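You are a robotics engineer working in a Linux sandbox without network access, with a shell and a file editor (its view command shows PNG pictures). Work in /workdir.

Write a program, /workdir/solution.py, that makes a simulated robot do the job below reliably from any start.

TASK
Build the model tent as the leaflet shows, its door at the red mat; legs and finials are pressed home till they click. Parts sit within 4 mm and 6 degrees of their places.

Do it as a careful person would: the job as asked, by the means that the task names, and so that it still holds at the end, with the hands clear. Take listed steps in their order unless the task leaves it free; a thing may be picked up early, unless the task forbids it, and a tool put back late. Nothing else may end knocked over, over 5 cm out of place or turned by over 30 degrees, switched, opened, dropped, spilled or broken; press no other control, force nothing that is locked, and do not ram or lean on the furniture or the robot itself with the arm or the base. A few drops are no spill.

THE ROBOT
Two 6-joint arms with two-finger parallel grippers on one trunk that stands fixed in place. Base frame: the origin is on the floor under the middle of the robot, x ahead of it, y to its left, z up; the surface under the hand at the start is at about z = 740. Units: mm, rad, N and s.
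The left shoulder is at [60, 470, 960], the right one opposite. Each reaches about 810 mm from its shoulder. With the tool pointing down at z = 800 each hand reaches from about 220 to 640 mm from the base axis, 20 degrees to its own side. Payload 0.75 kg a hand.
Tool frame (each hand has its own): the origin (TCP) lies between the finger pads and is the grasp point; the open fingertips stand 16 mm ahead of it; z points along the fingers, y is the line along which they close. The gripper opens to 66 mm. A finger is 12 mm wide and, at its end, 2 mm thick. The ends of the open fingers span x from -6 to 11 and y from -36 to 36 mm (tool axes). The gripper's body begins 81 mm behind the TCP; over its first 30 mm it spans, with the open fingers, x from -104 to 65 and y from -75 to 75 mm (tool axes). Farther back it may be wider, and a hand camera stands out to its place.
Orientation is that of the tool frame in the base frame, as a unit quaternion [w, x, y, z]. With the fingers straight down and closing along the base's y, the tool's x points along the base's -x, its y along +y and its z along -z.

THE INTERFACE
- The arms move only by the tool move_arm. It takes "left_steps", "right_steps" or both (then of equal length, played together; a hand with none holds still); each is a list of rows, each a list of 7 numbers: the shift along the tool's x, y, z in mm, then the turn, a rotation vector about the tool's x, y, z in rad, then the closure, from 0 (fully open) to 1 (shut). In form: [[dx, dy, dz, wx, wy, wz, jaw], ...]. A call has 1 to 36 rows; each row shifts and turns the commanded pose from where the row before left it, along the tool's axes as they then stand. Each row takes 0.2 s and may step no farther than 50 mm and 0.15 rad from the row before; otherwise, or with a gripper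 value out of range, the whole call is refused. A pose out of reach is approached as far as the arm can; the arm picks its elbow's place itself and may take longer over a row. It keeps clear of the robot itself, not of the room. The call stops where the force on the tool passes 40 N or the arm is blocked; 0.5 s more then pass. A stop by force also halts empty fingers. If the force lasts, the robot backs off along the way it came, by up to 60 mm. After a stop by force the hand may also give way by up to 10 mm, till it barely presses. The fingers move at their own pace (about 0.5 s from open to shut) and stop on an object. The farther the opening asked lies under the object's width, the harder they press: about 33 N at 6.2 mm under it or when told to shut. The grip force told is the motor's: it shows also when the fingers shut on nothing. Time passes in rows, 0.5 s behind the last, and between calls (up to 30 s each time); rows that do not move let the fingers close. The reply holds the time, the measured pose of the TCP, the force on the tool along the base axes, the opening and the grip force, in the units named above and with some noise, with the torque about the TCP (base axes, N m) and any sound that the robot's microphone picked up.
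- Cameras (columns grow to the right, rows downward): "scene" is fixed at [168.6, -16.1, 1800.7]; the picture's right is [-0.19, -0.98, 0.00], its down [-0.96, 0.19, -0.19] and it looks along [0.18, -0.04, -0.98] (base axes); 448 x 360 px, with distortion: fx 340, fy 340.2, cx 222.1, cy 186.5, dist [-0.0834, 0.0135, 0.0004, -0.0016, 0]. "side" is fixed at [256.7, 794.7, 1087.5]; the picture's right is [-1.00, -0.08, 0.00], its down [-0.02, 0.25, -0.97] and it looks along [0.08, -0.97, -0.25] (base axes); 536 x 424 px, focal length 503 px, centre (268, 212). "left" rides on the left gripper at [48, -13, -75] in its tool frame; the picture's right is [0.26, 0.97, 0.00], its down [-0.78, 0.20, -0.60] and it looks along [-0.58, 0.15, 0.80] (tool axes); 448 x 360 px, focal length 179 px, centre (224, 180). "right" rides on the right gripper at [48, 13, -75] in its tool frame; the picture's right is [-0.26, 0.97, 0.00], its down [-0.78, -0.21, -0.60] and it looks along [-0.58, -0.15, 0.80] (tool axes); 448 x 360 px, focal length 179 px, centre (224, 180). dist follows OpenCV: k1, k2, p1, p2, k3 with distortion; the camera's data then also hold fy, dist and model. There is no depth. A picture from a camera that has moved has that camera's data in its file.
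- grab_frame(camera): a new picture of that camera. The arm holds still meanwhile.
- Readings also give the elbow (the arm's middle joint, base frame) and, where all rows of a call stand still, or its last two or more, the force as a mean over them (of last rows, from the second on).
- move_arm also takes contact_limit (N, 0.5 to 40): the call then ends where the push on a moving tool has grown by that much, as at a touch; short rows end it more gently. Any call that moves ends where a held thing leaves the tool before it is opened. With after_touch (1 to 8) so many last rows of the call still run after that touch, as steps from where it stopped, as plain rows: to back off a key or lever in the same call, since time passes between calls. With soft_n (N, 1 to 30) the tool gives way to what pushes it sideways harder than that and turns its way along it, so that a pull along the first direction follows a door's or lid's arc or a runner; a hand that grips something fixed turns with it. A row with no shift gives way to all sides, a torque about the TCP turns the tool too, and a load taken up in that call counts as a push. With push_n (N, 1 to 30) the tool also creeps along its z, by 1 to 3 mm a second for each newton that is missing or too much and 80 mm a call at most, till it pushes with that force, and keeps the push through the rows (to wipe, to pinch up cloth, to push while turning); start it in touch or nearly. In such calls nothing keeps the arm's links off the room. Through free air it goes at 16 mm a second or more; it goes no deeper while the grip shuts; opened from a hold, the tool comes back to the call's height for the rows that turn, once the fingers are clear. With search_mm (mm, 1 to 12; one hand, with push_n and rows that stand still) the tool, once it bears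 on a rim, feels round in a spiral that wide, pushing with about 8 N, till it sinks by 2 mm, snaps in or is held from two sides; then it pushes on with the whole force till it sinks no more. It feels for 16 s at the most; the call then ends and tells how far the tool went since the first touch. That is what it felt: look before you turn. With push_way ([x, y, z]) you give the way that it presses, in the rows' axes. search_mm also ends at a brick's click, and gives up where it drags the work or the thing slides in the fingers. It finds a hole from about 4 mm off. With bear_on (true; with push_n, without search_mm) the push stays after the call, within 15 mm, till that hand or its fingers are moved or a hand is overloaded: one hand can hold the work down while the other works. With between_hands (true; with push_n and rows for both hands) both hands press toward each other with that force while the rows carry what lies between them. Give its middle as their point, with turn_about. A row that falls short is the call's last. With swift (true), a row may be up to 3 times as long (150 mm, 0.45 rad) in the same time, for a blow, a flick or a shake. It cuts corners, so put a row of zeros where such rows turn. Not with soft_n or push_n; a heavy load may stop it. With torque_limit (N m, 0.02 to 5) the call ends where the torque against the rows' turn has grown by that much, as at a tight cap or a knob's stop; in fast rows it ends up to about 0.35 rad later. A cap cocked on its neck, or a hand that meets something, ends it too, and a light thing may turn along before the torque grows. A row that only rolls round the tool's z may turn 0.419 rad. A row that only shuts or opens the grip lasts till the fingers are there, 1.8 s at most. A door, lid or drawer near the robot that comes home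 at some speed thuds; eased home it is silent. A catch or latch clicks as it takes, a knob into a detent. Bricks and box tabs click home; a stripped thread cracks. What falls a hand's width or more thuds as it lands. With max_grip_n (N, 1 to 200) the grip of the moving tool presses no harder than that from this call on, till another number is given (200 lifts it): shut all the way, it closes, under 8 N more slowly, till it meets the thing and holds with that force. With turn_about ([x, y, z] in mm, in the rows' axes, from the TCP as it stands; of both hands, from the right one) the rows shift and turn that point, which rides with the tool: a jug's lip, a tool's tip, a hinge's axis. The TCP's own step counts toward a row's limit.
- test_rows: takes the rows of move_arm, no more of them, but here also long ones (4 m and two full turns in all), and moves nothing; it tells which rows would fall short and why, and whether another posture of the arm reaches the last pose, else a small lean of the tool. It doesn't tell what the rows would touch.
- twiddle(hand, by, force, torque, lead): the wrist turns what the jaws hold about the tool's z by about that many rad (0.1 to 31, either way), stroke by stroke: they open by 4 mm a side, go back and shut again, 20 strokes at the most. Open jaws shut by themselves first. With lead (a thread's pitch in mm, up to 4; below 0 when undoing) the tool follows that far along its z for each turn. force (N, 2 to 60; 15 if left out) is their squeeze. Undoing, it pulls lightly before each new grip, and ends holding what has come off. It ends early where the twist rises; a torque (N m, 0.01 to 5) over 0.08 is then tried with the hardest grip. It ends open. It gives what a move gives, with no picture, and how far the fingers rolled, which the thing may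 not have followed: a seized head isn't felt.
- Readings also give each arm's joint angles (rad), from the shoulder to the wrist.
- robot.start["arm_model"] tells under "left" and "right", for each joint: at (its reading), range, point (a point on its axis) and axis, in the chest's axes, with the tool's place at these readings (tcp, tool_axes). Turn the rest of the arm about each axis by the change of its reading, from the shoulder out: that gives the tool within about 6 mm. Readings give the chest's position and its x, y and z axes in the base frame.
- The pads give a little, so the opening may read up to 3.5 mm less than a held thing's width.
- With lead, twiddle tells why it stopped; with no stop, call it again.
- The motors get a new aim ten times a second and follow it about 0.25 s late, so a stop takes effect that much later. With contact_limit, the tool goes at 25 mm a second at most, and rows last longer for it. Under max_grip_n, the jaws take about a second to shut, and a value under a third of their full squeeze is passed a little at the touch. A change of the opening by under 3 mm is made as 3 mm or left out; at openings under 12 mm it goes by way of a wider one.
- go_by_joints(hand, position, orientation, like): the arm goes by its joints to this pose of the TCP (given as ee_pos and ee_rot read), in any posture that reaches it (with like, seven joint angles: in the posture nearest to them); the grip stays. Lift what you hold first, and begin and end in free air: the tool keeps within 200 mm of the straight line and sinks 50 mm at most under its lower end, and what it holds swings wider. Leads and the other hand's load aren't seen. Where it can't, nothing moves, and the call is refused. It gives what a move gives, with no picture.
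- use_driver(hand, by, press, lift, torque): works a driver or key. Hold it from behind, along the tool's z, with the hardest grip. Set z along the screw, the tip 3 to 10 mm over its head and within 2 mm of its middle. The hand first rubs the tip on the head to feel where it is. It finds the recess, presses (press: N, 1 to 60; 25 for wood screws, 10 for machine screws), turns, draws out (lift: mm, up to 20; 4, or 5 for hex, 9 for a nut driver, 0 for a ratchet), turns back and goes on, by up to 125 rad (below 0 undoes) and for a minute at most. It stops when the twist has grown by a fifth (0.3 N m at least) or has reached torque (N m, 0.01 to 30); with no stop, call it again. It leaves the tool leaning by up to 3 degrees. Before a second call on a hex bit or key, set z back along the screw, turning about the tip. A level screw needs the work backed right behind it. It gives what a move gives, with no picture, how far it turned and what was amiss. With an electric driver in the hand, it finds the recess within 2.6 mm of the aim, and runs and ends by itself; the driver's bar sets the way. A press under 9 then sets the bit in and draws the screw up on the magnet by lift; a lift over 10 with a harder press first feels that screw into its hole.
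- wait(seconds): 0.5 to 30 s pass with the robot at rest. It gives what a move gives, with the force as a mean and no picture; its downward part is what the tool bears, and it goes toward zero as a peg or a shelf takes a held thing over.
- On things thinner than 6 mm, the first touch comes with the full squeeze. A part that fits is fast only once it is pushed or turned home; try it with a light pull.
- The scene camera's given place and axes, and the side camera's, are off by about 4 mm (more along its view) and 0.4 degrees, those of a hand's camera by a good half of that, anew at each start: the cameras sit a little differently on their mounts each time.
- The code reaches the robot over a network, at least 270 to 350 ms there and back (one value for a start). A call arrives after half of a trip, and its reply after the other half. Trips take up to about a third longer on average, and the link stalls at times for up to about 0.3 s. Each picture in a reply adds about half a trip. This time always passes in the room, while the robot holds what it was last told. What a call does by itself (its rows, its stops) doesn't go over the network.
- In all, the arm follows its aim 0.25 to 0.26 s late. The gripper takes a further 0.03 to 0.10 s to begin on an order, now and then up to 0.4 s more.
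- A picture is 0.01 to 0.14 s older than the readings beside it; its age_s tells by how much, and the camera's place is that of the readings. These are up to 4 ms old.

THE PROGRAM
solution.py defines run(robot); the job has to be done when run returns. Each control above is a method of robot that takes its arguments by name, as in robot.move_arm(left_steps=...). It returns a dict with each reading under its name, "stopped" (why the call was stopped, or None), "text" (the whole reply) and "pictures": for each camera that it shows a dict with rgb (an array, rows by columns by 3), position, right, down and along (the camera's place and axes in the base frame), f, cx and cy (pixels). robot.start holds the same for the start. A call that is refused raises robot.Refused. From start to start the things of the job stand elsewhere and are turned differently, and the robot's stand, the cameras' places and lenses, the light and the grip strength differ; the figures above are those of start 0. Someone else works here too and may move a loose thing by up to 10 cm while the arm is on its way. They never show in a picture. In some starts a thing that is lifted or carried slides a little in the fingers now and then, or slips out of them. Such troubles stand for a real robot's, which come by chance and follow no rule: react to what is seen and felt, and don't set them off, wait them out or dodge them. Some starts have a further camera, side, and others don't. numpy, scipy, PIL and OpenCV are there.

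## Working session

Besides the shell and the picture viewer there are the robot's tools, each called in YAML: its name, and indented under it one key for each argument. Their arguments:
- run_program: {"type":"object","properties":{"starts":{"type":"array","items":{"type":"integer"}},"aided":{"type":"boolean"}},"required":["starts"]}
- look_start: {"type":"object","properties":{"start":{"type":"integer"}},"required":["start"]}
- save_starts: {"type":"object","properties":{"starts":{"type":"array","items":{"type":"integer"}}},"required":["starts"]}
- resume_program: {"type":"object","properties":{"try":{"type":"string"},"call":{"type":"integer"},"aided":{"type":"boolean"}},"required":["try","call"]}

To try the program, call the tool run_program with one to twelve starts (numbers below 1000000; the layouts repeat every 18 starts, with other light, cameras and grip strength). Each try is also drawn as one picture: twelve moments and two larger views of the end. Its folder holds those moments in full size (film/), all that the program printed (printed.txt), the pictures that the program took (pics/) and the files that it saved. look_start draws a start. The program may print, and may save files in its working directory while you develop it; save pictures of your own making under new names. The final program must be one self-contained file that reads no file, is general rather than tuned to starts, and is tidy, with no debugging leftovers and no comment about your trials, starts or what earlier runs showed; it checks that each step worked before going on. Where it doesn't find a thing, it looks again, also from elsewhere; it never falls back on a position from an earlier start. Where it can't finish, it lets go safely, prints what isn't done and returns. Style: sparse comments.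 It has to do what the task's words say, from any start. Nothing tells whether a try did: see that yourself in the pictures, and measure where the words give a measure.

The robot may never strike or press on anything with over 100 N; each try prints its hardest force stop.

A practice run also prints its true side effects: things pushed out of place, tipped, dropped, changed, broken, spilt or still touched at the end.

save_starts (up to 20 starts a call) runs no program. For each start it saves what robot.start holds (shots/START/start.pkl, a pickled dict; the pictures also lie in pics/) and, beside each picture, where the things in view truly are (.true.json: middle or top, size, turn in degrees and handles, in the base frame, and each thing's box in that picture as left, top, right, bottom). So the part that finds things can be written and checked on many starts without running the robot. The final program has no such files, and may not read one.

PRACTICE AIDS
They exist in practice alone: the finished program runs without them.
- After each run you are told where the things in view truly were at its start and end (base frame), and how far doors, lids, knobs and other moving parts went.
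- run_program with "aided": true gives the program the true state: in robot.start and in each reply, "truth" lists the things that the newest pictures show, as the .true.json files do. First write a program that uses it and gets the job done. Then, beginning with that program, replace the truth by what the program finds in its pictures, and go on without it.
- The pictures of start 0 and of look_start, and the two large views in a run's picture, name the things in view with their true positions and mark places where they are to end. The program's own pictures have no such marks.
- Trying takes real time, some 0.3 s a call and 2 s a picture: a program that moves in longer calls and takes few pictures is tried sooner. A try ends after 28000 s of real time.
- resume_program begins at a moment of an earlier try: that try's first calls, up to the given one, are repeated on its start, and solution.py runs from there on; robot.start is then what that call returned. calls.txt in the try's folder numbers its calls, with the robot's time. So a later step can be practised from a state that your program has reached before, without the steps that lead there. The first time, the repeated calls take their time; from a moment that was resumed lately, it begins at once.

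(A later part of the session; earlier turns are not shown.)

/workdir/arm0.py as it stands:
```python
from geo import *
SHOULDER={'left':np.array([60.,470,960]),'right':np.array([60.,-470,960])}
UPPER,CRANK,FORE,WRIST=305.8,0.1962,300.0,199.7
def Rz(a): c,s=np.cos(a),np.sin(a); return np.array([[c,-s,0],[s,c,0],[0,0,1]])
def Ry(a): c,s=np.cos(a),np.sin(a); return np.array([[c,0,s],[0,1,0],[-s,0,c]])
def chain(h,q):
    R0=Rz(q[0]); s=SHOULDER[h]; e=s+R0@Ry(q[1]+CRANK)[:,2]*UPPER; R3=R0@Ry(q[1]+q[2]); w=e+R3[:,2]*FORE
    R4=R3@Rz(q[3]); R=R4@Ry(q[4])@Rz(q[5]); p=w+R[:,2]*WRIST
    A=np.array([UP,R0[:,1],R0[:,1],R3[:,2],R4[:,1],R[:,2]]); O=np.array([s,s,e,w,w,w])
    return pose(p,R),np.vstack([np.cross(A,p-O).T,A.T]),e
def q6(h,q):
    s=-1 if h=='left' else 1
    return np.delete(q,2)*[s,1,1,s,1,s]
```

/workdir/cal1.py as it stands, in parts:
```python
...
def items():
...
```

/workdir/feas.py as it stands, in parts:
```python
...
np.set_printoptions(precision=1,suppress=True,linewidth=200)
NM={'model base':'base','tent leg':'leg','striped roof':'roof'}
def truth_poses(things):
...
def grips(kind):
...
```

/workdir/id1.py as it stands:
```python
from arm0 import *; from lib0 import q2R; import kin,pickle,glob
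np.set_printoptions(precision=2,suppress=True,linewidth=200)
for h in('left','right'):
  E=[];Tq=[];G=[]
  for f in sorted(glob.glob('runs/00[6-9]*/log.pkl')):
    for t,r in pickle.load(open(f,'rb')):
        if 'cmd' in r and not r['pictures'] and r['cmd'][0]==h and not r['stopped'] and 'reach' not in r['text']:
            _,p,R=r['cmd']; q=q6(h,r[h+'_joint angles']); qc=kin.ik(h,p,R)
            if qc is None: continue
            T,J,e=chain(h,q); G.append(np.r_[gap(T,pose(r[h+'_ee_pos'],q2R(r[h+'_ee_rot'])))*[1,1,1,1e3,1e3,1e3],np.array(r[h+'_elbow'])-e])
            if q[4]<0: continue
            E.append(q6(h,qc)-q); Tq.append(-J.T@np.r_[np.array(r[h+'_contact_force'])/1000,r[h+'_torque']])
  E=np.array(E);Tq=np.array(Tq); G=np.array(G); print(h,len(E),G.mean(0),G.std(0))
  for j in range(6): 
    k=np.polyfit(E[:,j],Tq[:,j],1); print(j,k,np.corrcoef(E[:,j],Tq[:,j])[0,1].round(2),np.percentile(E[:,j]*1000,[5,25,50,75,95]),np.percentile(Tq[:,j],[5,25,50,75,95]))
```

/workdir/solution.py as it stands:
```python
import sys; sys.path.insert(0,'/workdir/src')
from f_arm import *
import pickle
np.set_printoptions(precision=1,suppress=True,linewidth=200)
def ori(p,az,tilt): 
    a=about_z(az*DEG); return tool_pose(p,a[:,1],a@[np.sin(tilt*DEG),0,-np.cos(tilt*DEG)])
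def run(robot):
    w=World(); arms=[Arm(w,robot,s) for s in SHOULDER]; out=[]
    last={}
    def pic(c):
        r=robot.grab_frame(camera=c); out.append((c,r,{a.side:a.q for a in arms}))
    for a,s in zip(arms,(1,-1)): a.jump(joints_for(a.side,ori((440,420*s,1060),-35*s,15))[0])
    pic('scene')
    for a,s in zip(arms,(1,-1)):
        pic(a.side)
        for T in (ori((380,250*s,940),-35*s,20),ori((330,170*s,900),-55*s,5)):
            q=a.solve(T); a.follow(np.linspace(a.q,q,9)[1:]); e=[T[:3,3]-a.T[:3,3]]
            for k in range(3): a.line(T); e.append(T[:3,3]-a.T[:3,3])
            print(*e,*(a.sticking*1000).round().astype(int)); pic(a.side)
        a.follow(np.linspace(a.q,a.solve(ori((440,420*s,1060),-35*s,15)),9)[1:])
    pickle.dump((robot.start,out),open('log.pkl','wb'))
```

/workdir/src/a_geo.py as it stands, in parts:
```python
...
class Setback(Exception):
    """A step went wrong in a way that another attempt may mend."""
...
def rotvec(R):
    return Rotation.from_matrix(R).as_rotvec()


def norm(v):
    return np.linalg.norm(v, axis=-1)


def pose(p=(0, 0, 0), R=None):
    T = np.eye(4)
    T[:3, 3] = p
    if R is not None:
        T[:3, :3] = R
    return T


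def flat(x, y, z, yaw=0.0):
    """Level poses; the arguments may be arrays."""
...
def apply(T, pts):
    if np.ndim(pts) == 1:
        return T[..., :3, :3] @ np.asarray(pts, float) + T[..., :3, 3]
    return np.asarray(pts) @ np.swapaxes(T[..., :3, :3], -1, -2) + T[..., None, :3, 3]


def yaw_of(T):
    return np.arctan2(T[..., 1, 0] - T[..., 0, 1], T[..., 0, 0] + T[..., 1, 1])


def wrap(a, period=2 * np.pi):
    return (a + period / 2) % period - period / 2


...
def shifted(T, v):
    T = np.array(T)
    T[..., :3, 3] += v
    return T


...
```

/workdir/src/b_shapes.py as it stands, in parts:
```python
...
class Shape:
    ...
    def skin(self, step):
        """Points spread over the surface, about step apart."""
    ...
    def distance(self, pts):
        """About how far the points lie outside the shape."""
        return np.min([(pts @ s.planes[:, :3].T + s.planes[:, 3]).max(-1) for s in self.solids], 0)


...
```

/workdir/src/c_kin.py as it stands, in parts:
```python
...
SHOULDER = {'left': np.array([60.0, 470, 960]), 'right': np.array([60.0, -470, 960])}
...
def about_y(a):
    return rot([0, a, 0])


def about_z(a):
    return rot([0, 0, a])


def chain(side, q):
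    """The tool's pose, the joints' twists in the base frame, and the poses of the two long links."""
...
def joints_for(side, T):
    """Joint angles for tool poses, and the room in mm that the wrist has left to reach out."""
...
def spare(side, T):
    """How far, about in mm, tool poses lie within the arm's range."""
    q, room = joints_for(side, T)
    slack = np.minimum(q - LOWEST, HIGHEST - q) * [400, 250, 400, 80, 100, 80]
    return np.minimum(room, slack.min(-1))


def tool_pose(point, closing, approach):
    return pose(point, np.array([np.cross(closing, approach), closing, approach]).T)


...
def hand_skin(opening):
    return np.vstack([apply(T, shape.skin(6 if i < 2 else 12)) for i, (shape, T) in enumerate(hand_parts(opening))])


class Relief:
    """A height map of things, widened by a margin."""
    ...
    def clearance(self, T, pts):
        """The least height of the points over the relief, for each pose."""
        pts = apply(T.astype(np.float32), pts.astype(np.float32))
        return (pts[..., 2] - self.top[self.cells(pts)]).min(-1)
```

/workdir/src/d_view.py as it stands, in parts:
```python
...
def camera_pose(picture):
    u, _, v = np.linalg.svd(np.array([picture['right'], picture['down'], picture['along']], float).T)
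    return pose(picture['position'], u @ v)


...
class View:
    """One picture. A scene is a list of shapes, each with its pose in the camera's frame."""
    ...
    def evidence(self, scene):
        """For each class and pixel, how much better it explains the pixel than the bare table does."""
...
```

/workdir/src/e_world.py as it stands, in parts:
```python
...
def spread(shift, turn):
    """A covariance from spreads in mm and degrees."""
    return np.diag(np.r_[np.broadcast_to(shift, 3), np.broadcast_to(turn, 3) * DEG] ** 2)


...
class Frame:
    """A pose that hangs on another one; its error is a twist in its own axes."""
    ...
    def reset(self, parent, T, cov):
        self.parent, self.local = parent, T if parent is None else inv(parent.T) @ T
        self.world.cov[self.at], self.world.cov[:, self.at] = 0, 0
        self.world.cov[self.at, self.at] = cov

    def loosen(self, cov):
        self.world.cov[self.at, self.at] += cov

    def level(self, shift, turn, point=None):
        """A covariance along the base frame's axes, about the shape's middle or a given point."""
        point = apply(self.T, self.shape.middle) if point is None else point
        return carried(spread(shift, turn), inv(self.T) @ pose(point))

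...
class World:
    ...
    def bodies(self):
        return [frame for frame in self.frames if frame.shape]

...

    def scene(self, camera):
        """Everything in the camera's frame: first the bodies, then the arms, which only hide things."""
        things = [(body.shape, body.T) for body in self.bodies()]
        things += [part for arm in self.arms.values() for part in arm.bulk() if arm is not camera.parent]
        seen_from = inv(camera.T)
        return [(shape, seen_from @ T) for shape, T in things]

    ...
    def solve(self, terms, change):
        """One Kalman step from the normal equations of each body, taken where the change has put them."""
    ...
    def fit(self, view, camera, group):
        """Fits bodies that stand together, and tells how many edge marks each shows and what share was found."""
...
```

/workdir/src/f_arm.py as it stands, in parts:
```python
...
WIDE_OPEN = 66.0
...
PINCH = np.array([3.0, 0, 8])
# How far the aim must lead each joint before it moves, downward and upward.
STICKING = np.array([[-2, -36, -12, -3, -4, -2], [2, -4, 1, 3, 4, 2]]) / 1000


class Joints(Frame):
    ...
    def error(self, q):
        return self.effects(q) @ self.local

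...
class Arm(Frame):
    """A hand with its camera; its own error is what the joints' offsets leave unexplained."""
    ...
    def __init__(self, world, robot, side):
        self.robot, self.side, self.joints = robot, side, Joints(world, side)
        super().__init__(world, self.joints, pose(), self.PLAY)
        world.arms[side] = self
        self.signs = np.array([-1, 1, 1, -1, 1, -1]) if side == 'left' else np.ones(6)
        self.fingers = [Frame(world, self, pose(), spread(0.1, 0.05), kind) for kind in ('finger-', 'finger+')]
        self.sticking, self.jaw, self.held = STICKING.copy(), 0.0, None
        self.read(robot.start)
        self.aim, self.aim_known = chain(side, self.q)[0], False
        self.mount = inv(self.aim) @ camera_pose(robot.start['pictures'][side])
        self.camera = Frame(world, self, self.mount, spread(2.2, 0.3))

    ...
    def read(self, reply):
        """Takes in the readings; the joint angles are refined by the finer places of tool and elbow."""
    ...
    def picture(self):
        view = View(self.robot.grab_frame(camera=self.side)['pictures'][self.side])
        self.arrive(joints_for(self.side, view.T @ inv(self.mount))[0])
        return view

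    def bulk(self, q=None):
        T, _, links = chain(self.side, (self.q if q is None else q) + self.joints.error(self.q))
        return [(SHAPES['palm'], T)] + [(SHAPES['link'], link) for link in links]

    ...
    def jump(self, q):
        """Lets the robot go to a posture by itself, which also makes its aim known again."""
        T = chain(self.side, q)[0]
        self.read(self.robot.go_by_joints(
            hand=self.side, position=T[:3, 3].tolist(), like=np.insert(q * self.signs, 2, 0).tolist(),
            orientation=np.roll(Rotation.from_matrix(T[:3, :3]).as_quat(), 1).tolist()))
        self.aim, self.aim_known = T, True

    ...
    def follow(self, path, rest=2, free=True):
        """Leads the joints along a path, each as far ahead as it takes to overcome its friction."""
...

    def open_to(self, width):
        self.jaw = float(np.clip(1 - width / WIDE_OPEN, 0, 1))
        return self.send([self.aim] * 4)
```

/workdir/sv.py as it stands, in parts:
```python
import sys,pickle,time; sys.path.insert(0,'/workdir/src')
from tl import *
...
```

```bash
cd /workdir; cat lib1.py; cat runs/010*/solution.py; cat runs/010*/printed.txt | cut -c1-200 | head -50; python3 id1.py 2>&1 | cut -c1-150
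```

```text
from arm0 import *; from lib0 import q2R,R2q,ori; import kin,pickle
np.set_printoptions(precision=2,suppress=True,linewidth=200)
def ik6(h,T): return q6(h,kin.ik(h,T[:3,3],T[:3,:3]))
class A:
    def __init__(s,robot,h): s.r=robot; s.h=h; s.jaw=0; s.log=[]
    def jump(s,T):
        q=ik6(s.h,T); r=s.r.go_by_joints(hand=s.h,position=T[:3,3].tolist(),orientation=R2q(T[:3,:3]),like=kin.ik(s.h,T[:3,3],T[:3,:3]).tolist()); s.qc=q; s.read(r,'jump')
    def read(s,r,tag):
        h=s.h; q=q6(h,r[h+'_joint angles']); T,J,e=chain(h,q); W=np.array([5,5,5,700,700,700.]); g=gap(T,pose(r[h+'_ee_pos'],q2R(r[h+'_ee_rot'])))
        s.q=q+np.linalg.lstsq(np.vstack([J*W[:,None],np.eye(6)*2000]),np.r_[g*W,np.zeros(6)],rcond=None)[0]; s.last=r
        s.tau=-J.T@np.r_[np.array(r[h+'_contact_force'])/1000,r[h+'_torque']]
        s.log.append((tag,r['time_s'],s.qc.copy(),s.q,s.tau,r[h+'_contact_force'],r[h+'_ee_pos'],r['stopped']))
        if 'is now the measured' in r['text']: s.qc=s.q
    def play(s,Q,tag='',**kw):
        T0=chain(s.h,s.qc)[0]; rows=[]
        for q in Q:
            T=chain(s.h,q)[0]; D=inv(T0)@T; rows.append([*D[:3,3].tolist(),*rotvec(D[:3,:3]).tolist(),s.jaw]); T0=T
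        s.qc=np.array(q); r=s.r.move_arm(**{s.h+'_steps':rows},**kw); s.read(r,tag); return r
    def go(s,T,tag='',still=2):
        q=ik6(s.h,T); n=int(max(np.abs(q-s.qc).sum()/.1,np.linalg.norm(T[:3,3]-chain(s.h,s.qc)[0][:3,3])/25))+1
        Q=[s.qc+(q-s.qc)*min(1,(i+1)/n) for i in range(n+still)]
        for i in range(0,len(Q),36): r=s.play(Q[i:i+36],tag)
        return r
import sys; sys.path.insert(0,'/workdir')
from lib1 import *
def run(robot):
    L,R=A(robot,'left'),A(robot,'right')
    L.jump(pose((300,130,1000),ori(-75,40)))
    R.jump(pose((330,-130,960),ori(0,0)))
    pics=[]
    for yaw,jaw in((0,0),(45,1),(90,0),(150,1),(-90,1)):
        R.jaw=jaw; r=R.go(pose((330,-130,960),ori(yaw,0)),still=4); pics.append((r,robot.grab_frame(camera='left'),robot.grab_frame(camera='side')))
    for T in (pose((330,-130,960),ori(50,0)),pose((480,-40,900),ori(45,35))):
        R.go(T,'go'); q=R.qc.copy()
        for i in range(5): R.play([q],'rest')
        for a in [*range(0,40,5),*range(40,-40,-5),*range(-40,1,5)]:
            R.play([q+a/1000*np.array([.5,1,-1,1,1,1])]*3,'stair')
        for i in range(4): R.read(robot.wait(seconds=2),'wait')
    R.go(pose((330,-300,900),ori(30,0)))
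    for z in (800,770,760,750,740,730,720,730,740,750,760,770,800): R.go(pose((400,-260,z),ori(30,0)),'press',3)
    pickle.dump((R.log,pics),open('log.pkl','wb'))
left 8 [-0.03 -0.04 -0.01 -0.57 -0.83 -0.15 -0.15 -0.17 -0.15] [0.12 0.21 0.32 0.98 0.66 1.19 0.34 0.24 0.28]
0 [56.5   0.11] 0.52 [-3.17 -1.67 -1.17  2.83  2.95] [-0.31  0.04  0.09  0.2   0.45]
1 [-41.73  -0.66] -0.52 [-21.13 -17.58 -13.83 -12.46 -11.02] [-0.47 -0.25  0.04  0.26  0.29]
2 [127.55  -1.5 ] 0.91 [15.35 16.85 19.85 23.11 28.3 ] [0.33 0.42 1.16 1.86 1.93]
3 [ 0.13 -0.05] 0.01 [ 6.77 13.8  27.05 29.05 29.05] [-0.16 -0.08 -0.04 -0.01  0.06]
4 [-22.24   0.12] -0.3 [-29.8  -26.25 -23.5  -20.75 -16.92] [0.28 0.31 0.53 1.02 1.07]
5 [1.14 0.03] 0.35 [-28.08 -22.28 -15.78 -12.78  -3.98] [-0.03  0.01  0.02  0.04  0.04]
right 51 [ 0.15 -0.01  0.11  0.19 -0.73 -0.94 -0.07 -0.05  0.08] [0.24 0.27 0.32 1.28 1.13 1.22 0.35 0.32 0.33]
0 [92.51 -0.05] 0.71 [-6.47 -2.63 -0.65  2.06  7.62] [-0.81 -0.29 -0.04  0.17  0.57]
1 [8.09 0.27] 0.12 [-35.28 -18.2    2.47  11.44  33.75] [-1.48 -0.61 -0.1   0.66  3.45]
2 [14.44 -0.04] 0.18 [-8.22 -3.9   2.8   9.55 27.21] [-2.06 -1.5   0.33  1.23  2.29]
3 [1.12 0.02] 0.05 [-10.05   0.     3.     5.    15.78] [-0.2  -0.07 -0.    0.08  0.29]
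4 [ 0.43 -0.07] 0.01 [-60.91 -20.02 -11.5   -4.92   0.39] [-1.8  -0.98  0.08  0.63  1.72]
5 [5.53 0.01] 0.63 [-14.4   -3.73   2.25   6.76  25.41] [-0.05 -0.02  0.01  0.03  0.22]
```

```bash
cd /workdir; python3 - <<'E'
import pickle,numpy as np
np.set_printoptions(precision=2,suppress=True,linewidth=200)
L,_=pickle.load(open('runs/010_start0/log.pkl','rb'))
for tag,t,qc,q,tau,F,p,st in L:
    if tag=='press': print(((qc-q)*1000).round(0),tau,F,p,bool(st))
E=np.array([qc-q for tag,t,qc,q,tau,F,p,st in L if tag=='stair']);T=np.array([x[4] for x in L if x[0]=='stair'])
for j in range(6): print(j,np.polyfit(E[:,j],T[:,j],1),np.corrcoef(E[:,j],T[:,j])[0,1])
E
```

```text
[-2. -5. -5. -0. -7. -0.] [ 0.03 -0.09 -1.61 -0.   -0.98 -0.01] [-4.1, -2.6, 1.8] [395.9, -261.5, 797.0] False
[-2. -9.  3.  0. -4. -0.] [ 0.06  0.61  0.08  0.01 -0.23  0.01] [-0.3, -0.4, 2.1] [398.7, -260.0, 767.2] False
[-1. -5.  3.  0. -5.  2.] [-0.16  1.08  0.63 -0.09 -0.04 -0.04] [0.2, 0.7, 2.8] [399.1, -260.3, 758.6] False
[ -0.  14.   1.  -0. -19.   2.] [-0.3   8.19  1.67 -0.07 -1.62  0.03] [-5.8, -2.8, 24.6] [399.3, -260.1, 755.8] False
[ -0.  41.  -2.  -2. -42.   9.] [-0.73  6.48  0.67 -0.19 -1.48  0.07] [-7.2, -2.5, 20.0] [399.5, -259.8, 755.9] True
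[ -5.  68.  -4.   5. -66.  -7.] [-0.33  1.7  -0.1  -0.1  -0.49  0.02] [-2.9, -0.9, 5.5] [399.2, -259.3, 756.3] True
[ -4.  94.  -6.   3. -91.  -0.] [-0.24  2.93  1.15 -0.04 -0.23  0.04] [-0.8, 0.1, 7.9] [399.4, -259.1, 756.3] True
[ -4.  69.  -7.   2. -60.  -1.] [-0.44  2.7   1.15 -0.11 -0.17  0.03] [-0.8, 0.7, 7.2] [399.3, -259.2, 756.3] True
[ -3.  44.  -8.   2. -29.  -0.] [-0.3   6.69 -2.82 -0.08 -3.68  0.02] [-15.8, -9.0, 26.2] [399.5, -259.3, 756.0] False
[ -3.  18.  -4.   0. -11.  -0.] [-0.35  1.46 -1.36 -0.14 -1.18 -0.01] [-5.9, -2.6, 6.7] [399.2, -259.2, 756.3] False
[-2. -7. -4. -0. -3. -0.] [-0.19 -0.35 -0.11 -0.09  0.13 -0.01] [-0.3, 0.4, -1.2] [396.4, -261.0, 756.8] False
[ -2. -16.  -4.   0.  -6.   0.] [-0.06 -1.1  -0.11 -0.04  0.38 -0.01] [0.8, 0.7, -3.7] [394.8, -262.5, 762.8] False
[ -2. -17.  -7.   0.  -7.  -0.] [-0.12 -1.2  -0.57 -0.06  0.16 -0.02] [-0.2, 0.3, -3.4] [393.7, -262.9, 791.7] False
0 [32.85 -0.01] 0.2609480260875207
1 [ 1.17 -0.19] 0.04031594268278888
2 [176.86   0.97] 0.8203273996713522
3 [4.73 0.01] 0.21881038692962917
4 [-90.19  -0.1 ] -0.4880758747188652
5 [ 1.96 -0.01] 0.3145316477540394
```

```bash
cd /workdir; python3 - <<'E'
s=open('src/f_arm.py').read()
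s=s.replace("""        return [(SHAPES['palm'], T)] + [(SHAPES['link'], link) for link in links]""",
"""        return [(SHAPES['palm'], T), (SHAPES['camera'], T)] + [(SHAPES['link'], link) for link in links]""")
s=s.replace("""STICKING = np.array([[-2, -36, -12, -3, -4, -2], [2, -4, 1, 3, 4, 2]]) / 1000
""","""STICKING = np.array([[-2, -36, -12, -3, -4, -2], [2, -4, 1, 3, 4, 2]]) / 1000
STIFFNESS = np.array([100, 370, 300, 30, 100, 25]) * 1000.0
""")
s=s.replace("spread(2.2, 0.3))","spread((2.2, 2.2, 3.5), 0.3))")
s=s.replace("""    def open_to(self, width):""","""    def push(self, T, point, force):
        \"\"\"Aims beyond the pose T so that a force bears on a point, without the hand turning.\"\"\"
        q = self.solve(T)
        bend = chain(self.side, q)[1].T @ np.r_[force, np.cross(point, force)] / STIFFNESS
        goal = q + bend + np.where(bend > 0, self.sticking[1], self.sticking[0])
        start = joints_for(self.side, self.aim)[0]
        return self.send([chain(self.side, start + (goal - start) * t)[0] for t in (0.25, 0.5, 0.75, 1, 1, 1)])

    def open_to(self, width):""")
s=s.replace("""        return self.send([self.aim] * 4)""","""        return self.send([self.aim] * 3)""")
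open('src/f_arm.py','w').write(s)
E
cat > src/g_kit.py <<'E'
from f_arm import *
# ---------------------------------------------------------------- the kit

LYING = pose((0, 0, 8.2), about_y(86 * DEG)) @ pose((0, 0, -13.5))
WALLS = ('end wall', 'end wall', 'door wall', 'window wall')
# What stands on the table, the largest first, and what it holds.
STOCK = [('leaflet', []), ('base', []), ('roof', []),
         ('wall holder', [(kind, flat(0, y, 10)) for kind, y in zip(WALLS, WALL_PLACES)]),
         ('gable holder', [('gable frame', flat(0, 25.5 * s, 10, np.pi / 2)) for s in BOTH]),
         ('leg holder', [('leg', flat(x, 0, 10)) for x in LEG_PLACES]),
         ('ridge pole', []), ('finial', []), ('finial', [])]
# The leaflet's steps: the kinds of parts and their places on the base, whose mat lies toward -y.
STEPS = [[('leg', flat(90 * a, 60 * b, 15)) for a in BOTH for b in BOTH],
         [('end wall', flat(90 * a, 0, 15, np.pi / 2)) for a in BOTH] + [('window wall', flat(0, 60, 15))],
         [('door wall', flat(0, -60, 15))],
         [('gable frame', flat(90 * a, 0, 101)) for a in BOTH],
         [('ridge pole', flat(0, 0, 150.6))],
         [('roof', flat(0, 0, 104.5))],
         [('finial', flat(90 * a, 0, 165)) for a in BOTH]]


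def grip_at(point, azimuth, tilt, flip=1):
    """The tool pinching a point, leaning so that its camera is below it, or above it when flipped."""
    a = about_z(azimuth)
    return tool_pose(point, a[:, 1] * flip, a @ [np.sin(tilt), 0, -np.cos(tilt)]) @ pose(-PINCH)


class Kind:
    """How a kind of part is held: its width there, how deep it goes in, and the points that must meet."""

    def __init__(self, width, entry, height, keys, offsets=(0,), azimuths=(0,), tilts=range(-10, 56, 5),
                 flips=(1,), turns=2, clicks=False):
        self.width, self.entry, self.keys, self.clicks = width, entry, np.array(keys, float), clicks
        styles = np.array(list(itertools.product(offsets, azimuths, tilts, flips)), float)
        self.turns = flat(0, 0, 0, np.arange(turns) * 2 * np.pi / turns)
        self.grips = np.array([grip_at((x, 0, height), az * DEG, tilt * DEG, flip) for x, az, tilt, flip in styles])
        self.costs = (styles[:, 0] / 60) ** 2 + ((styles[:, 1] - np.mean(azimuths)) / 70) ** 2
        self.gap = width + 16
        self.skin = hand_skin(self.gap)


LONG_WALL = Kind(4, 20, 74, [(-78, 0, 0), (78, 0, 0)], range(-60, 61, 20))
KINDS = {
    'leg': Kind(12, 20, 74, [(0, 0, 0)], turns=24, clicks=True),
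    'end wall': Kind(4, 20, 74, [(-48, 0, 0), (48, 0, 0)], range(-30, 31, 15)),
    'window wall': LONG_WALL,
    'door wall': LONG_WALL,
    'gable frame': Kind(16, 14, 43, [(0, -60, 0), (0, 60, 0)], azimuths=range(45, 136, 15)),
    'ridge pole': Kind(16, 27.5, 9, [(-90, 0, 0), (90, 0, 0)], range(-50, 51, 25)),
    'roof': Kind(24, 15, 70, [(-90, 0, 59), (90, 0, 59)], range(-15, 16, 15)),
    'finial': Kind(16, 13, 10, [(0, 0, 0)], tilts=range(0, 101, 5), flips=BOTH, turns=24, clicks=True),
}
E
cat > src/h_site.py <<'E'
from g_kit import *
# ---------------------------------------------------------------- looking and moving about

PARKED = {'left': grip_at((340, 390, 1030), -65 * DEG, 35 * DEG),
          'right': grip_at((340, -390, 1030), 65 * DEG, 35 * DEG)}
LINK_AXIS = np.outer(np.arange(0, 301, 30), UP)
SURE = 0.45


class Site:
    """The robot and what it knows of the table."""

    def __init__(self, robot):
        self.robot, self.world = robot, World()
        self.arms = [Arm(self.world, robot, side) for side in SHOULDER]
        self.overhead = Frame(self.world, None, camera_pose(robot.start['pictures']['scene']), spread((4, 4, 7), 0.4))

    def other(self, arm):
        return self.arms[arm is self.arms[0]]

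    def things(self, without=()):
        """What stands on the table, without what the hands carry."""
        carried = [frame for arm in self.arms for frame in arm.family()]
        return [(body.shape, body.T) for body in self.world.bodies() if body not in carried and body not in without]

    def look(self, arm=None):
        view = arm.picture() if arm else View(self.robot.grab_frame(camera='scene')['pictures']['scene'])
        view.camera = arm.camera if arm else self.overhead
        view.found = self.world.observe(view, view.camera)
        return view

    def search(self, view, kind, content, around=(440, 0), reach=600, without=()):
        """Where on the table the picture best shows a thing with its content, and how well."""
        view.T, resting = view.camera.T, LYING if kind == 'finial' else pose()
        gain = view.evidence(self.world.scene(view.camera, without))
        group = [(SHAPES[kind], resting)] + [(SHAPES[name], local) for name, local in content]
        T, score = view.search(gain, group, around, reach)
        return (T @ resting if score > 0 else None), score

    def put(self, body, T, shift, turn):
        """Takes a body to rest on the table, about at T."""
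        body.reset(None, T, np.zeros((6, 6)))
        body.loosen(body.level((shift, shift, 0.1), (0.02, 0.02, turn)))

    def survey(self):
        for arm in self.arms:
            arm.jump(arm.solve(PARKED[arm.side]))
        view = self.look()
        for kind, content in STOCK:
            T, score = self.search(view, kind, content)
            if T is None:
                raise Setback(f'no {kind} in sight')
            body = Frame(self.world, None, T, np.zeros((6, 6)), kind)
            self.put(body, T, 6, 15 if kind == 'finial' else 2)
            for name, local in content:
                Frame(self.world, body, local, spread((0.4, 0.4, 0.1), 0.4), name)
        self.world.observe(view, self.overhead)
        for arm in self.arms:
            self.world.fit(self.look(arm), arm.camera, arm.fingers)

    def track(self, body, view, reach=120):
        """Makes sure that a thing on the table is where the picture shows it."""
        family = body.family()
        content = [(part.kind, inv(body.T) @ part.T) for part in family[1:]]
        middle = apply(body.T, body.shape.middle)
        T, score = self.search(view, body.kind, content, middle[:2], reach, family)
        if T is None:
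            return False
        rest = inv(LYING) if body.kind == 'finial' else pose()
        moved = norm(apply(T, body.shape.hull) - apply(body.T, body.shape.hull)).max()
        if body.kind in KINDS and body.kind != 'finial':
            other = T @ flat(0, 0, 0, np.pi)
            moved, T = min((moved, T), (norm(apply(other, body.shape.hull) - apply(body.T, body.shape.hull)).max(), other),
                           key=lambda entry: entry[0])
        if moved > 6:
            self.put(body, T, 3, 6 if body.kind == 'finial' else 2)
            view.found.update(self.world.fit(view, view.camera, family))
        return True

    def outline_of(self, arm):
        pts = hand_skin(arm.opening)
        return pts if arm.held is None else np.vstack([pts, apply(arm.held.local, arm.held.shape.skin(6))])

    def apart(self, arm, path, pts):
        """The least distance from the other arm and its load along a path of joint angles."""
        other, mine = self.other(arm), []
        for q in path:
            T, _, links = chain(arm.side, q + arm.joints.error(q))
            mine += [apply(T, pts[::4])] + [apply(link, LINK_AXIS) for link in links]
        mine = np.vstack(mine)
        return min(shape.distance(apply(inv(T), mine)).min()
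                   for shape, T in other.bulk() + [(body.shape, body.T) for body in other.family() if body.shape])

    def raised(self, arm, T, height):
        """A pose that much higher, drawn toward the shoulder as far as the reach asks."""
        inward = (SHOULDER[arm.side] - T[:3, 3]) * [1, 1, 0]
        for back in range(0, 200, 15):
            higher = shifted(T, UP * height + inward / norm(inward) * back)
            if height == 0 or spare(arm.side, higher) > 5:
                return higher
        return T

    def swing(self, arm, T):
        """Goes through free air to T, as low as clears everything."""
        if not arm.aim_known:
            arm.jump(arm.solve(self.raised(arm, arm.T, 30)))
        pts, relief, best = self.outline_of(arm), Relief(self.things(), 9), None
        for cruise in (0, 800, 835, 870, 900, 930, 960, 1000, 1040):
            corners = [arm.q] + [arm.solve(self.raised(arm, end, max(cruise - apply(end, pts)[:, 2].min(), 0)))
                                 for end in (arm.T, T)] + [arm.solve(T)]
            path = []
            for a, b in zip(corners, corners[1:]):
                path += list(np.linspace(a, b, int(norm((b - a) * [600, 600, 450, 150, 200, 120]) / 12) + 2)[1:])
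            poses = np.array([chain(arm.side, q + arm.joints.error(q))[0] for q in path])
            clear = relief.clearance(poses, pts)
            from_ends = np.minimum(*(norm(poses[:, :3, 3] - end[:3, 3]) for end in (arm.T, T)))
            room = min((clear - np.minimum(from_ends / 3, 15)).min(), self.apart(arm, path[::2], pts) - 15)
            if best is None or room > best[0]:
                best = room, path
            if room >= 0:
                break
        path = best[1]
        text = arm.follow(path[:-2][::-2][::-1] + path[-2:])
        if arm.stopped:
            raise Setback('the arm was stopped on its way')
        return text

    def park(self, arm):
        if norm(arm.T[:3, 3] - PARKED[arm.side][:3, 3]) > 30:
            self.swing(arm, PARKED[arm.side])

    def gate(self, arm, T, without=()):
        """The nearest pose with room all round from which a straight line leads to T."""
        pts, things = self.outline_of(arm), self.things(without)
        wide, narrow = Relief(things, 10), Relief(things, 3)
        sideways = [(0, 0)] + [(r * np.cos(a), r * np.sin(a)) for r in (20, 40) for a in np.arange(8) * np.pi / 4]
        offsets = np.array([(x, y, z) for x, y in sideways for z in range(0, 150, 10)])
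        offsets = offsets[np.argsort(norm(offsets * [2, 2, 1]))]
        gates = shifted(np.tile(T, (len(offsets), 1, 1)), offsets)
        usable = spare(arm.side, gates) > 4
        gates, offsets = gates[usable], offsets[usable]
        clear = wide.clearance(gates, pts)
        for k in np.flatnonzero(clear > 6):
            way = shifted(np.tile(T, (12, 1, 1)), np.outer(np.arange(1, 13) / 12, offsets[k]))
            if narrow.clearance(way, pts).min() > 0:
                return gates[k]
        return gates[clear.argmax()] if len(gates) else T
E
cat > src/i_build.py <<'E'
from h_site import *
# ---------------------------------------------------------------- handling


def rate(side, kind, poses, relief, lift):
    """The cost of each tool pose; infinite where it is out of reach or the hand would hit something."""
    room = np.minimum(spare(side, poses), spare(side, shifted(poses, UP * lift)) + 4)
    clear, usable = np.full(room.shape, -99.0), room > 9
    clear[usable] = relief.clearance(poses[usable], kind.skin)
    down = -poses[..., 2, :3]
    cost = (8 / np.maximum(room, 1) + 1.5 * (1 - down[..., 2]) + 3 * np.maximum(-down[..., 0] - 0.1, 0) ** 2
            + 3 * down[..., 1] ** 2 + 0.5 / np.maximum(clear + 2, 1))
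    return np.where(clear > -1, cost, np.inf)


class Builder(Site):
    def grips_on(self, name, T):
        return T @ KINDS[name].turns @ KINDS[name].grips[:, None]

    def choose(self, slots):
        """The hardest of the open places, with the best part, arm and grip for it."""
        relief, plans, picks = Relief(self.things()), [], {}
        for slot in slots:
            name, kind, options = slot[0], KINDS[slot[0]], []
            for arm in self.arms:
                placing = rate(arm.side, kind, self.grips_on(name, self.base.T @ slot[1]), relief, kind.entry + 12).min(1)
                for part in self.loose(name):
                    if (arm, part) not in picks:
                        picks[arm, part] = rate(arm.side, kind, self.grips_on(name, part.T), Relief(self.things([part])), 35)
                    costs = picks[arm, part] + (placing + kind.costs)[:, None]
                    style, turn = np.unravel_index(costs.argmin(), costs.shape)
                    options.append((costs.min(), slot, arm, part, kind.turns[turn] @ kind.grips[style]))
            plans.append(min(options, key=lambda option: option[0]))
        return max(plans, key=lambda plan: plan[0] if np.isfinite(plan[0]) else -1)

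    def loose(self, name):
        return [body for body in self.world.bodies() if body.kind == name and body.parent is not self.base]

    def pick(self, arm, part, grip):
        kind, stand = KINDS[part.kind], part.parent or part
        self.park(self.other(arm))
        arm.jaw = 1 - kind.gap / WIDE_OPEN
        self.swing(arm, self.gate(arm, shifted(part.T @ grip, UP * 45)))
        self.track(stand, self.look(arm))
        for height in (22, 0):
            for _ in range(3):
                goal = shifted(part.T @ grip, UP * height)
                arm.line(goal, 5)
                if arm.stopped:
                    raise Setback('the hand met something')
                self.look(arm)
                miss = apply(inv(shifted(part.T @ grip, UP * height)) @ arm.T, PINCH) - PINCH
                if norm(miss * [0.7, 1, 0.5]) < (2.5 if height else 1.3):
                    break
        arm.open_to(0)
        if abs(arm.opening - kind.width + 1.5) > 3:
            raise Setback(f'the fingers closed to {arm.opening:.0f} mm')
        self.attach(arm, part, grip)
        stand.loosen(stand.level((1, 1, 0), (0, 0, 0.5))) if stand is not part else None
        arm.line(shifted(arm.T, UP * 35), 5)
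        self.look(arm)

    def attach(self, arm, part, grip):
        """Closed fingers centre a part, and square it if they lie on flat faces."""
        local = inv(arm.T) @ part.T
        turn = rotvec((local @ grip)[:3, :3]) * [1, 0, 1]
        local = pose(PINCH) @ pose(R=rot(-turn)) @ pose(-PINCH) @ local
        local = shifted(local, -NORTH * apply(local @ grip, PINCH)[1])
        cov = carried(spread((1.2, 0.4, 1.2), (1.5, 2, 1.5)), inv(local) @ pose(PINCH))
        part.reset(arm, arm.T @ local, cov)
        arm.held = part

    def seat(self, arm, slot):
        part = arm.held
        kind = KINDS[part.kind]
        places = slot[1] @ kind.turns
        costs = rate(arm.side, kind, self.base.T @ places @ inv(part.local), Relief(self.things()), kind.entry + 12)
        place = places[costs.argmin()]

        def goal(height):
            return shifted(self.base.T @ place @ inv(part.local), UP * height)

        def miss():
            return apply(part.T, kind.keys) - apply(self.base.T @ place, kind.keys)

        hover = kind.entry + 7
        self.swing(arm, self.gate(arm, goal(hover + 5)))
        self.look(arm)
        for _ in range(4):
            for _ in range(4):
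                arm.line(goal(hover), 5)
                self.look(arm)
                if norm(miss()[:, :2]).max() < 1.0:
                    break
            arm.line(goal(kind.entry - 7), 3, free=False)
            if miss()[:, 2].mean() < kind.entry - 3:
                break
            part.loosen(carried(spread((1, 0.3, 1), (1.5, 2, 1.5)), inv(part.local) @ pose(PINCH)))
        else:
            raise Setback('the part does not go in')
        text = arm.line(goal(0), 3, free=False)
        for force in (10, 18, 26, 33) if kind.clicks else (5,):
            if 'click' in text or arm.stopped:
                break
            text = arm.push(goal(0), apply(self.base.T @ place, kind.keys.mean(0)), -UP * force)
        self.look(arm)
        arm.open_to(kind.gap)
        arm.held = None
        part.reset(self.base, self.base.T @ place, spread((0.5, 0.5, 1), 0.7))
        self.base.loosen(self.base.level((1, 1, 0), (0, 0, 0.4)))
        arm.line(self.gate(arm, shifted(arm.T, UP * 30)), 5)
        self.look(arm)

    def build(self):
        self.survey()
        self.base, = [body for body in self.world.bodies() if body.kind == 'base']
        for step in STEPS:
            slots = list(step)
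            while slots:
                cost, slot, arm, part, grip = self.choose(slots)
                if not np.isfinite(cost):
                    raise Setback(f'no grip for the {slot[0]}')
                self.pick(arm, part, grip)
                self.seat(arm, slot)
                slots = [other for other in slots if other is not slot]
        for arm in self.arms:
            self.park(arm)
E
python3 - <<'E'
s=open('/workdir/src/e_world.py').read()
s=s.replace("def scene(self, camera):","def scene(self, camera, without=()):").replace("things = [(body.shape, body.T) for body in self.bodies()]","things = [(body.shape, body.T) for body in self.bodies() if body not in without]")
open('/workdir/src/e_world.py','w').write(s)
E
cat > spy.py <<'E'
"""Development logging: wraps the builder, compares with the truth, keeps snapshots."""
import sys,time,pickle,io,os,traceback,functools
sys.path.insert(0,'/workdir/src'); sys.path.insert(0,'/workdir')
import numpy as np
np.set_printoptions(precision=1,suppress=True,linewidth=220)
NM={'model base':'base','tent leg':'leg','striped roof':'roof'}
class Tap:
    def __init__(s,robot): s.r=robot; s.start=robot.start; s.Refused=robot.Refused; s.n=0; s.last=robot.start; s.truth=robot.start.get('truth',[]); s.time=0
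    def __getattr__(s,name):
        def call(**kw):
            s.n+=1; r=getattr(s.r,name)(**kw); s.last=r; s.time=r.get('time_s',s.time)
            if r.get('truth'): s.truth=r['truth']
            return r
        return call
def dump(obj,path,M):
    class P(pickle.Pickler):
        def persistent_id(s,o):
            if isinstance(o,Tap): return 'robot'
            if isinstance(o,M.Shape): return [k for k,v in M.SHAPES.items() if v is o][0]
    b=io.BytesIO(); P(b).dump(obj); return b.getvalue()
def load(b,M):
    class U(pickle.Unpickler):
        def persistent_load(s,k): return None if k=='robot' else M.SHAPES[k]
    return U(io.BytesIO(b)).load()
def run(robot,M,main):
    tap=Tap(robot); out=open('log.txt','w'); snaps=open('snaps.pkl','wb'); moves=[]; t0=time.time(); c0=time.process_time()
    def say(*a): print(f'{tap.n:4d}',*a,file=out,flush=True)
    M.say=say
    def true_of(b):
        c=M.apply(b.T,b.shape.middle); L=[t for t in tap.truth if NM.get(t['name'],t['name'])==b.kind]
        return min(L,key=lambda t:M.norm(np.array(t['centre'])-c)) if L else None
    def err(b):
        t=true_of(b)
        if not t: return ''
        if b.kind=='base': return f"base{M.apply(b.T,[0,0,17])-t['centre']}{M.wrap(M.yaw_of(b.T)/M.DEG-t['yaw'],360):.1f}"
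        return f"{b.kind}{M.apply(b.T,b.shape.middle)-t['centre']}t{np.degrees(np.arccos(min(b.T[2,2],1))):.0f}/{t['tilt']}"
    def inbase(b,site):
        t,tb=true_of(b),true_of(site.base)
        if not(t and tb): return ''
        a=M.yaw_of(site.base.T); B=M.flat(*tb['centre'][:2],740,a)
        return f"true-in-base{M.apply(M.inv(B),t['centre'])} est{M.apply(M.inv(site.base.T)@b.T,b.shape.middle)} yaw{M.wrap(t['yaw']-tb['yaw'],180):.0f} tilt{t['tilt']} foot{t['foot_top_z'][0]-740:.0f}"
    ob=M.World.observe
    def observe(w,view,camera):
        before=dump((w,camera),None,M); f=ob(w,view,camera)
        pickle.dump((tap.n,before,dump((w,camera),None,M),[p for p in tap.last['pictures'].values()][:1],tap.truth),snaps); snaps.flush()
        return f
    M.World.observe=observe
    lk=M.Site.look
    def look(site,arm=None,*a,**k):
        v=lk(site,arm,*a,**k); s=''
        focus=getattr(site,'_focus',None)
        if focus is not None: s=err(focus)+' '+(inbase(focus,site) if M.norm((focus.T-site.base.T)[:2,3])<150 else '')
        if hasattr(site,'base'): s+=' '+err(site.base)
        say('  look',arm.side[0] if arm else 's',' '.join(f'{b.kind[:4]}{n}/{x*100:.0f}' for b,(n,x) in v.found.items() if b is focus or b is getattr(site,'base',None) or (focus is not None and b is focus.parent) or (x<.35 and n>25)),'|',s)
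        return v
    M.Site.look=look
    sd=M.Arm.send
    def send(arm,aims):
        t=sd(arm,aims); r=tap.last; qa=M.joints_for(arm.side,aims[-1])[0]
        moves.append((tap.n,arm.side,qa,arm.q,r[arm.side+'_contact_force'],r[arm.side+'_torque'],arm.held and arm.held.kind,arm.stopped,r['text']))
        extra=[l for l in t.split('\n') if l.strip() and not l.startswith(('left_','right_','time_s','chest'))]
        if arm.stopped or any(k in t.lower() for k in('sound','click','thud','left the','slip')): say('  !',r['stopped'],' / '.join(extra)[:300])
        return t
    M.Arm.send=send
    ln=M.Arm.line
    def line(arm,T,*a,**k):
        d=T[:3,3]-arm.T[:3,3]; t=ln(arm,T,*a,**k); say('  line',d,'miss',arm.T[:3,3]-T[:3,3],'rot',M.rotvec(arm.T[:3,:3]@T[:3,:3].T)/M.DEG,'F',arm.force.round(),'o',arm.opening); return t
    M.Arm.line=line
    pu=M.Arm.push
    def push(arm,T,p,f,*a,**k):
        t=pu(arm,T,p,f,*a,**k); say('  push',f,'at',arm.T[:3,3]-T[:3,3],'rot',M.rotvec(arm.T[:3,:3]@T[:3,:3].T)/M.DEG,'F',arm.force.round()); return t
    M.Arm.push=push
    def traced(cls,name):
        f=getattr(cls,name)
        def g(site,*a,**k):
            d=[]
            for x in a:
                if isinstance(x,M.Arm): d.append(x.side)
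                elif isinstance(x,M.Frame): d.append(x.kind); site._focus=x if name in('pick',) else getattr(site,'_focus',None)
                elif isinstance(x,np.ndarray) and x.shape==(4,4): d.append(f'{x[:3,3].round()} tilt{np.degrees(np.arccos(np.clip(-x[2,2],-1,1))):.0f}')
                elif isinstance(x,tuple) and isinstance(x[0],str): d.append(f'{x[0]}{x[1][:3,3]}')
            say(name.upper(),*d,f't={tap.time:.0f} real={time.time()-t0:.0f} cpu={time.process_time()-c0:.0f}')
            try: return f(site,*a,**k)
            except M.Setback as e: say('SETBACK in',name,e); raise
        setattr(cls,name,g)
    for name in('pick','seat','swing','drag','hand_over','lay_down','recover','mend'):
        if hasattr(M.Builder,name): traced(M.Builder,name)
    pt=M.Site.put
    def put(site,b,T,*a): say('  put',b.kind,T[:3,3].round(),round(M.yaw_of(T)/M.DEG),'was',b.T[:3,3].round()); pt(site,b,T,*a)
    M.Site.put=put
    try: main(tap)
    except Exception: s=traceback.format_exc(); say(s); print(s[-600:])
    finally:
        pickle.dump(moves,open('moves.pkl','wb')); print('calls',tap.n,'time',tap.time,'real',round(time.time()-t0),'cpu',round(time.process_time()-c0))
E
cat > solution.py <<'E'
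import sys; sys.path.insert(0,'/workdir')
import spy, i_build as M
def run(robot): spy.run(robot,M,lambda r:M.Builder(r).build())
E
python3 -c "
import solution
from feas import *
import i_build as M
for s,T in M.PARKED.items(): print(spare(s,T),joints_for(s,T)[0])
print({k:(v.grips.shape,len(v.skin)) for k,v in M.KINDS.items()})
"
```

```text
92.28602403750803 [ 0.1 -0.4  2.2 -0.6  1.2  1.4]
92.28602403750803 [-0.1 -0.4  2.2  0.6  1.2 -1.4]
{'leg': ((14, 4, 4), 1486), 'end wall': ((70, 4, 4), 1486), 'window wall': ((98, 4, 4), 1486), 'door wall': ((98, 4, 4), 1486), 'gable frame': ((98, 4, 4), 1486), 'ridge pole': ((70, 4, 4), 1486), 'roof': ((42, 4, 4), 1486), 'finial': ((42, 4, 4), 1486)}
```

run_program:
  starts: [13]
  aided: true

```text
start 13: the program ran to its end; ended at 68 s after 15 calls; force stops 0; side effects: none; picture: runs/013_start13/film.png
truly, at the start (base frame, mm): model base middle [467.0, -21.0, 757.0], turned -94.0 degrees; end wall middle [434.0, -271.0, 791.0], turned -84.0 degrees; end wall middle [472.0, -268.0, 791.0], turned -84.0 degrees; door wall middle [510.0, -264.0, 791.0], turned -84.0 degrees; window wall middle [548.0, -260.0, 791.0], turned -84.0 degrees; gable frame middle [300.0, 258.0, 788.0], turned 7.0 degrees; gable frame middle [351.0, 264.0, 788.0], turned 7.0 degrees; ridge pole middle [380.0, -384.0, 746.0], turned -94.0 degrees; striped roof middle [568.0, 359.0, 778.0], turned -19.0 degrees; tent leg middle [301.0, 64.0, 800.0], turned -79.0 degrees; tent leg middle [309.0, 23.0, 800.0], turned -79.0 degrees; tent leg middle [317.0, -18.0, 800.0], turned -79.0 degrees; tent leg middle [325.0, -59.0, 800.0], turned -79.0 degrees; finial middle [284.0, -148.0, 748.0], turned -91.0 degrees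; finial middle [337.0, -191.0, 748.0], turned 158.0 degrees; gable holder middle [325.0, 261.0, 751.0], turned -83.0 degrees
truly, at the end (base frame, mm): model base middle [467.0, -21.0, 757.0], turned -94.0 degrees; end wall middle [434.0, -271.0, 791.0], turned -84.0 degrees; end wall middle [472.0, -268.0, 791.0], turned -84.0 degrees; door wall middle [510.0, -264.0, 791.0], turned -84.0 degrees; window wall middle [548.0, -260.0, 791.0], turned -84.0 degrees; gable frame middle [300.0, 258.0, 788.0], turned 7.0 degrees; gable frame middle [351.0, 264.0, 788.0], turned 7.0 degrees; ridge pole middle [380.0, -384.0, 746.0], turned -94.0 degrees; striped roof middle [568.0, 359.0, 778.0], turned -19.0 degrees; tent leg middle [301.0, 64.0, 800.0], turned -79.0 degrees; tent leg middle [309.0, 23.0, 800.0], turned -80.0 degrees; tent leg middle [317.0, -18.0, 800.0], turned -79.0 degrees; tent leg middle [325.0, -59.0, 800.0], turned -79.0 degrees; finial middle [284.0, -148.0, 748.0], turned -91.0 degrees; finial middle [337.0, -191.0, 748.0], turned 158.0 degrees; leg holder middle [313.0, 2.0, 753.0], turned -79.0 degrees
e "/workdir/spy.py", line 91, in run
    try: main(tap)
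         ~~~~^^^^^
  File "solution.py", line 3, in <lambda>
    def run(robot): spy.run(robot,M,lambda r:M.Builder(r).build())
                                             ~~~~~~~~~~~~~~~~~~^^
  File "/workdir/src/i_build.py", line 123, in build
    self.pick(arm, part, grip)
    ~~~~~~~~~^^^^^^^^^^^^^^^^^
  File "/workdir/spy.py", line 83, in g
    try: return f(site,*a,**k)
                ~^^^^^^^^^^^^^
  File "/workdir/src/i_build.py", line 50, in pick
    raise Setback('the hand met something')
a_geo.Setback: the hand met something

calls 15 time 67.9 real 56 cpu 7
```

```bash
cd /workdir; cat runs/013_start13/log.txt | head -40 | cut -c1-260; python3 -c "
import pickle
m=pickle.load(open('runs/013_start13/moves.pkl','rb')); print(m[-1][-1])"
```

```text
   3   look s  | 
   3   put leaflet [685. -19. 740.] 4 was [685. -19. 740.]
   3   put base [478. -27. 740.] -95 was [478. -27. 740.]
   3   put roof [580. 355. 740.] 161 was [580. 355. 740.]
   3   put wall holder [ 499. -272.  740.] -85 was [ 499. -272.  740.]
   3   put gable holder [336. 256. 740.] 97 was [336. 256. 740.]
   3   put leg holder [322.  -1. 740.] 100 was [322.  -1. 740.]
   3   put ridge pole [ 389. -380.  740.] 86 was [ 389. -380.  740.]
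   3   put finial [ 290. -166.  747.] 82 was [ 290. -166.  747.]
   3   put finial [ 357. -193.  747.] -172 was [ 357. -193.  747.]
   4   look l  | 
   5   look r  | 
   5 PICK left leg [-0.  0. 83.] tilt20 t=5 real=14 cpu=6
   5 SWING left [309.  62. 878.] tilt20 t=5 real=14 cpu=6
   8   look l base688/63 leg 258/63 leg68/69 | leg[ 5.2 -0.5 -0. ]t0/0  base[ 5.8 -1.3  0. ]-0.1
   8   put leg holder [317.   1. 740.] -80 was [318.   2. 740.]
  12   line [  14.9 -130.   -24.3] miss [-41.9  65.1  12.5] rot [ 4.1 -1.5 77.1] F [-1.  1.  1.] o 27.9
  13   look l leg 99/67 base79/77 | leg[ 4.3 -0.4  0. ]t0/0 true-in-base[  48.1 -138.9   60. ] est[  48.3 -139.7   59.9] yaw15 tilt0 foot10 base[ 5.1 -0.2  0.1]-0.1
  15   ! None left joints allow a turn about the tool's z of: [0.698, -5.236] / left hand out of reach, approached as far as the arm can: row 23 (row 23: joint 2, 5 at its end (1 is at the shoulder); short by 3.0 mm and 0.017 rad) / left joints allow a turn ab
  15   line [ 40.  -63.3 -12.1] miss [-52.   60.5   2.2] rot [ 5.2 -2.6 85.1] F [-1.  2. -1.] o 27.9
  15 SETBACK in pick the hand met something
  15 Traceback (most recent call last):
  File "/workdir/spy.py", line 91, in run
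    try: main(tap)
         ~~~~^^^^^
  File "solution.py", line 3, in <lambda>
    def run(robot): spy.run(robot,M,lambda r:M.Builder(r).build())
                                             ~~~~~~~~~~~~~~~~~~^^
  File "/workdir/src/i_build.py", line 123, in build
    self.pick(arm, part, grip)
    ~~~~~~~~~^^^^^^^^^^^^^^^^^
  File "/workdir/spy.py", line 83, in g
    try: return f(site,*a,**k)
                ~^^^^^^^^^^^^^
  File "/workdir/src/i_build.py", line 50, in pick
    raise Setback('the hand met something')
a_geo.Setback: the hand met something

time_s: 67.9
left_ee_pos: [276.0, 5.9, 861.6]
left_ee_rot: [-0.117, 0.88, -0.415, -0.198]
left_contact_force: [-1.3, 2.3, -0.8]
left_torque: [-0.14, -0.02, 0.05]
left_opening: 27.9
left_grasp_force: 0.1
left_joint angles: [1.112, 1.211, 0.0, 0.257, 0.072, 2.133, -2.889]
left_elbow: [194.0, 200.0, 1010.1]
left hand out of reach, approached as far as the arm can: row 23 (row 23: joint 2, 5 at its end (1 is at the shoulder); short by 3.0 mm and 0.017 rad)
right_ee_pos: [338.9, -392.3, 1033.3]
right_ee_rot: [0.246, -0.512, 0.807, 0.164]
right_contact_force: [0.9, 0.0, -0.3]
right_torque: [0.04, 0.02, 0.05]
right_opening: 66.0
right_grasp_force: 0.1
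right_joint angles: [-0.11, -0.389, 0.0, 2.168, 0.609, 1.227, -1.412]
right_elbow: [1.1, -463.9, 1259.9]
left joints allow a turn about the tool's z of: [0.175, -5.934]
chest position: [-0.1, 0.1, 960.0]
chest axes: [[1.0, 0.0, 0.0], [0.0, 1.0, 0.0], [0.0, 0.0, 1.0]]
```

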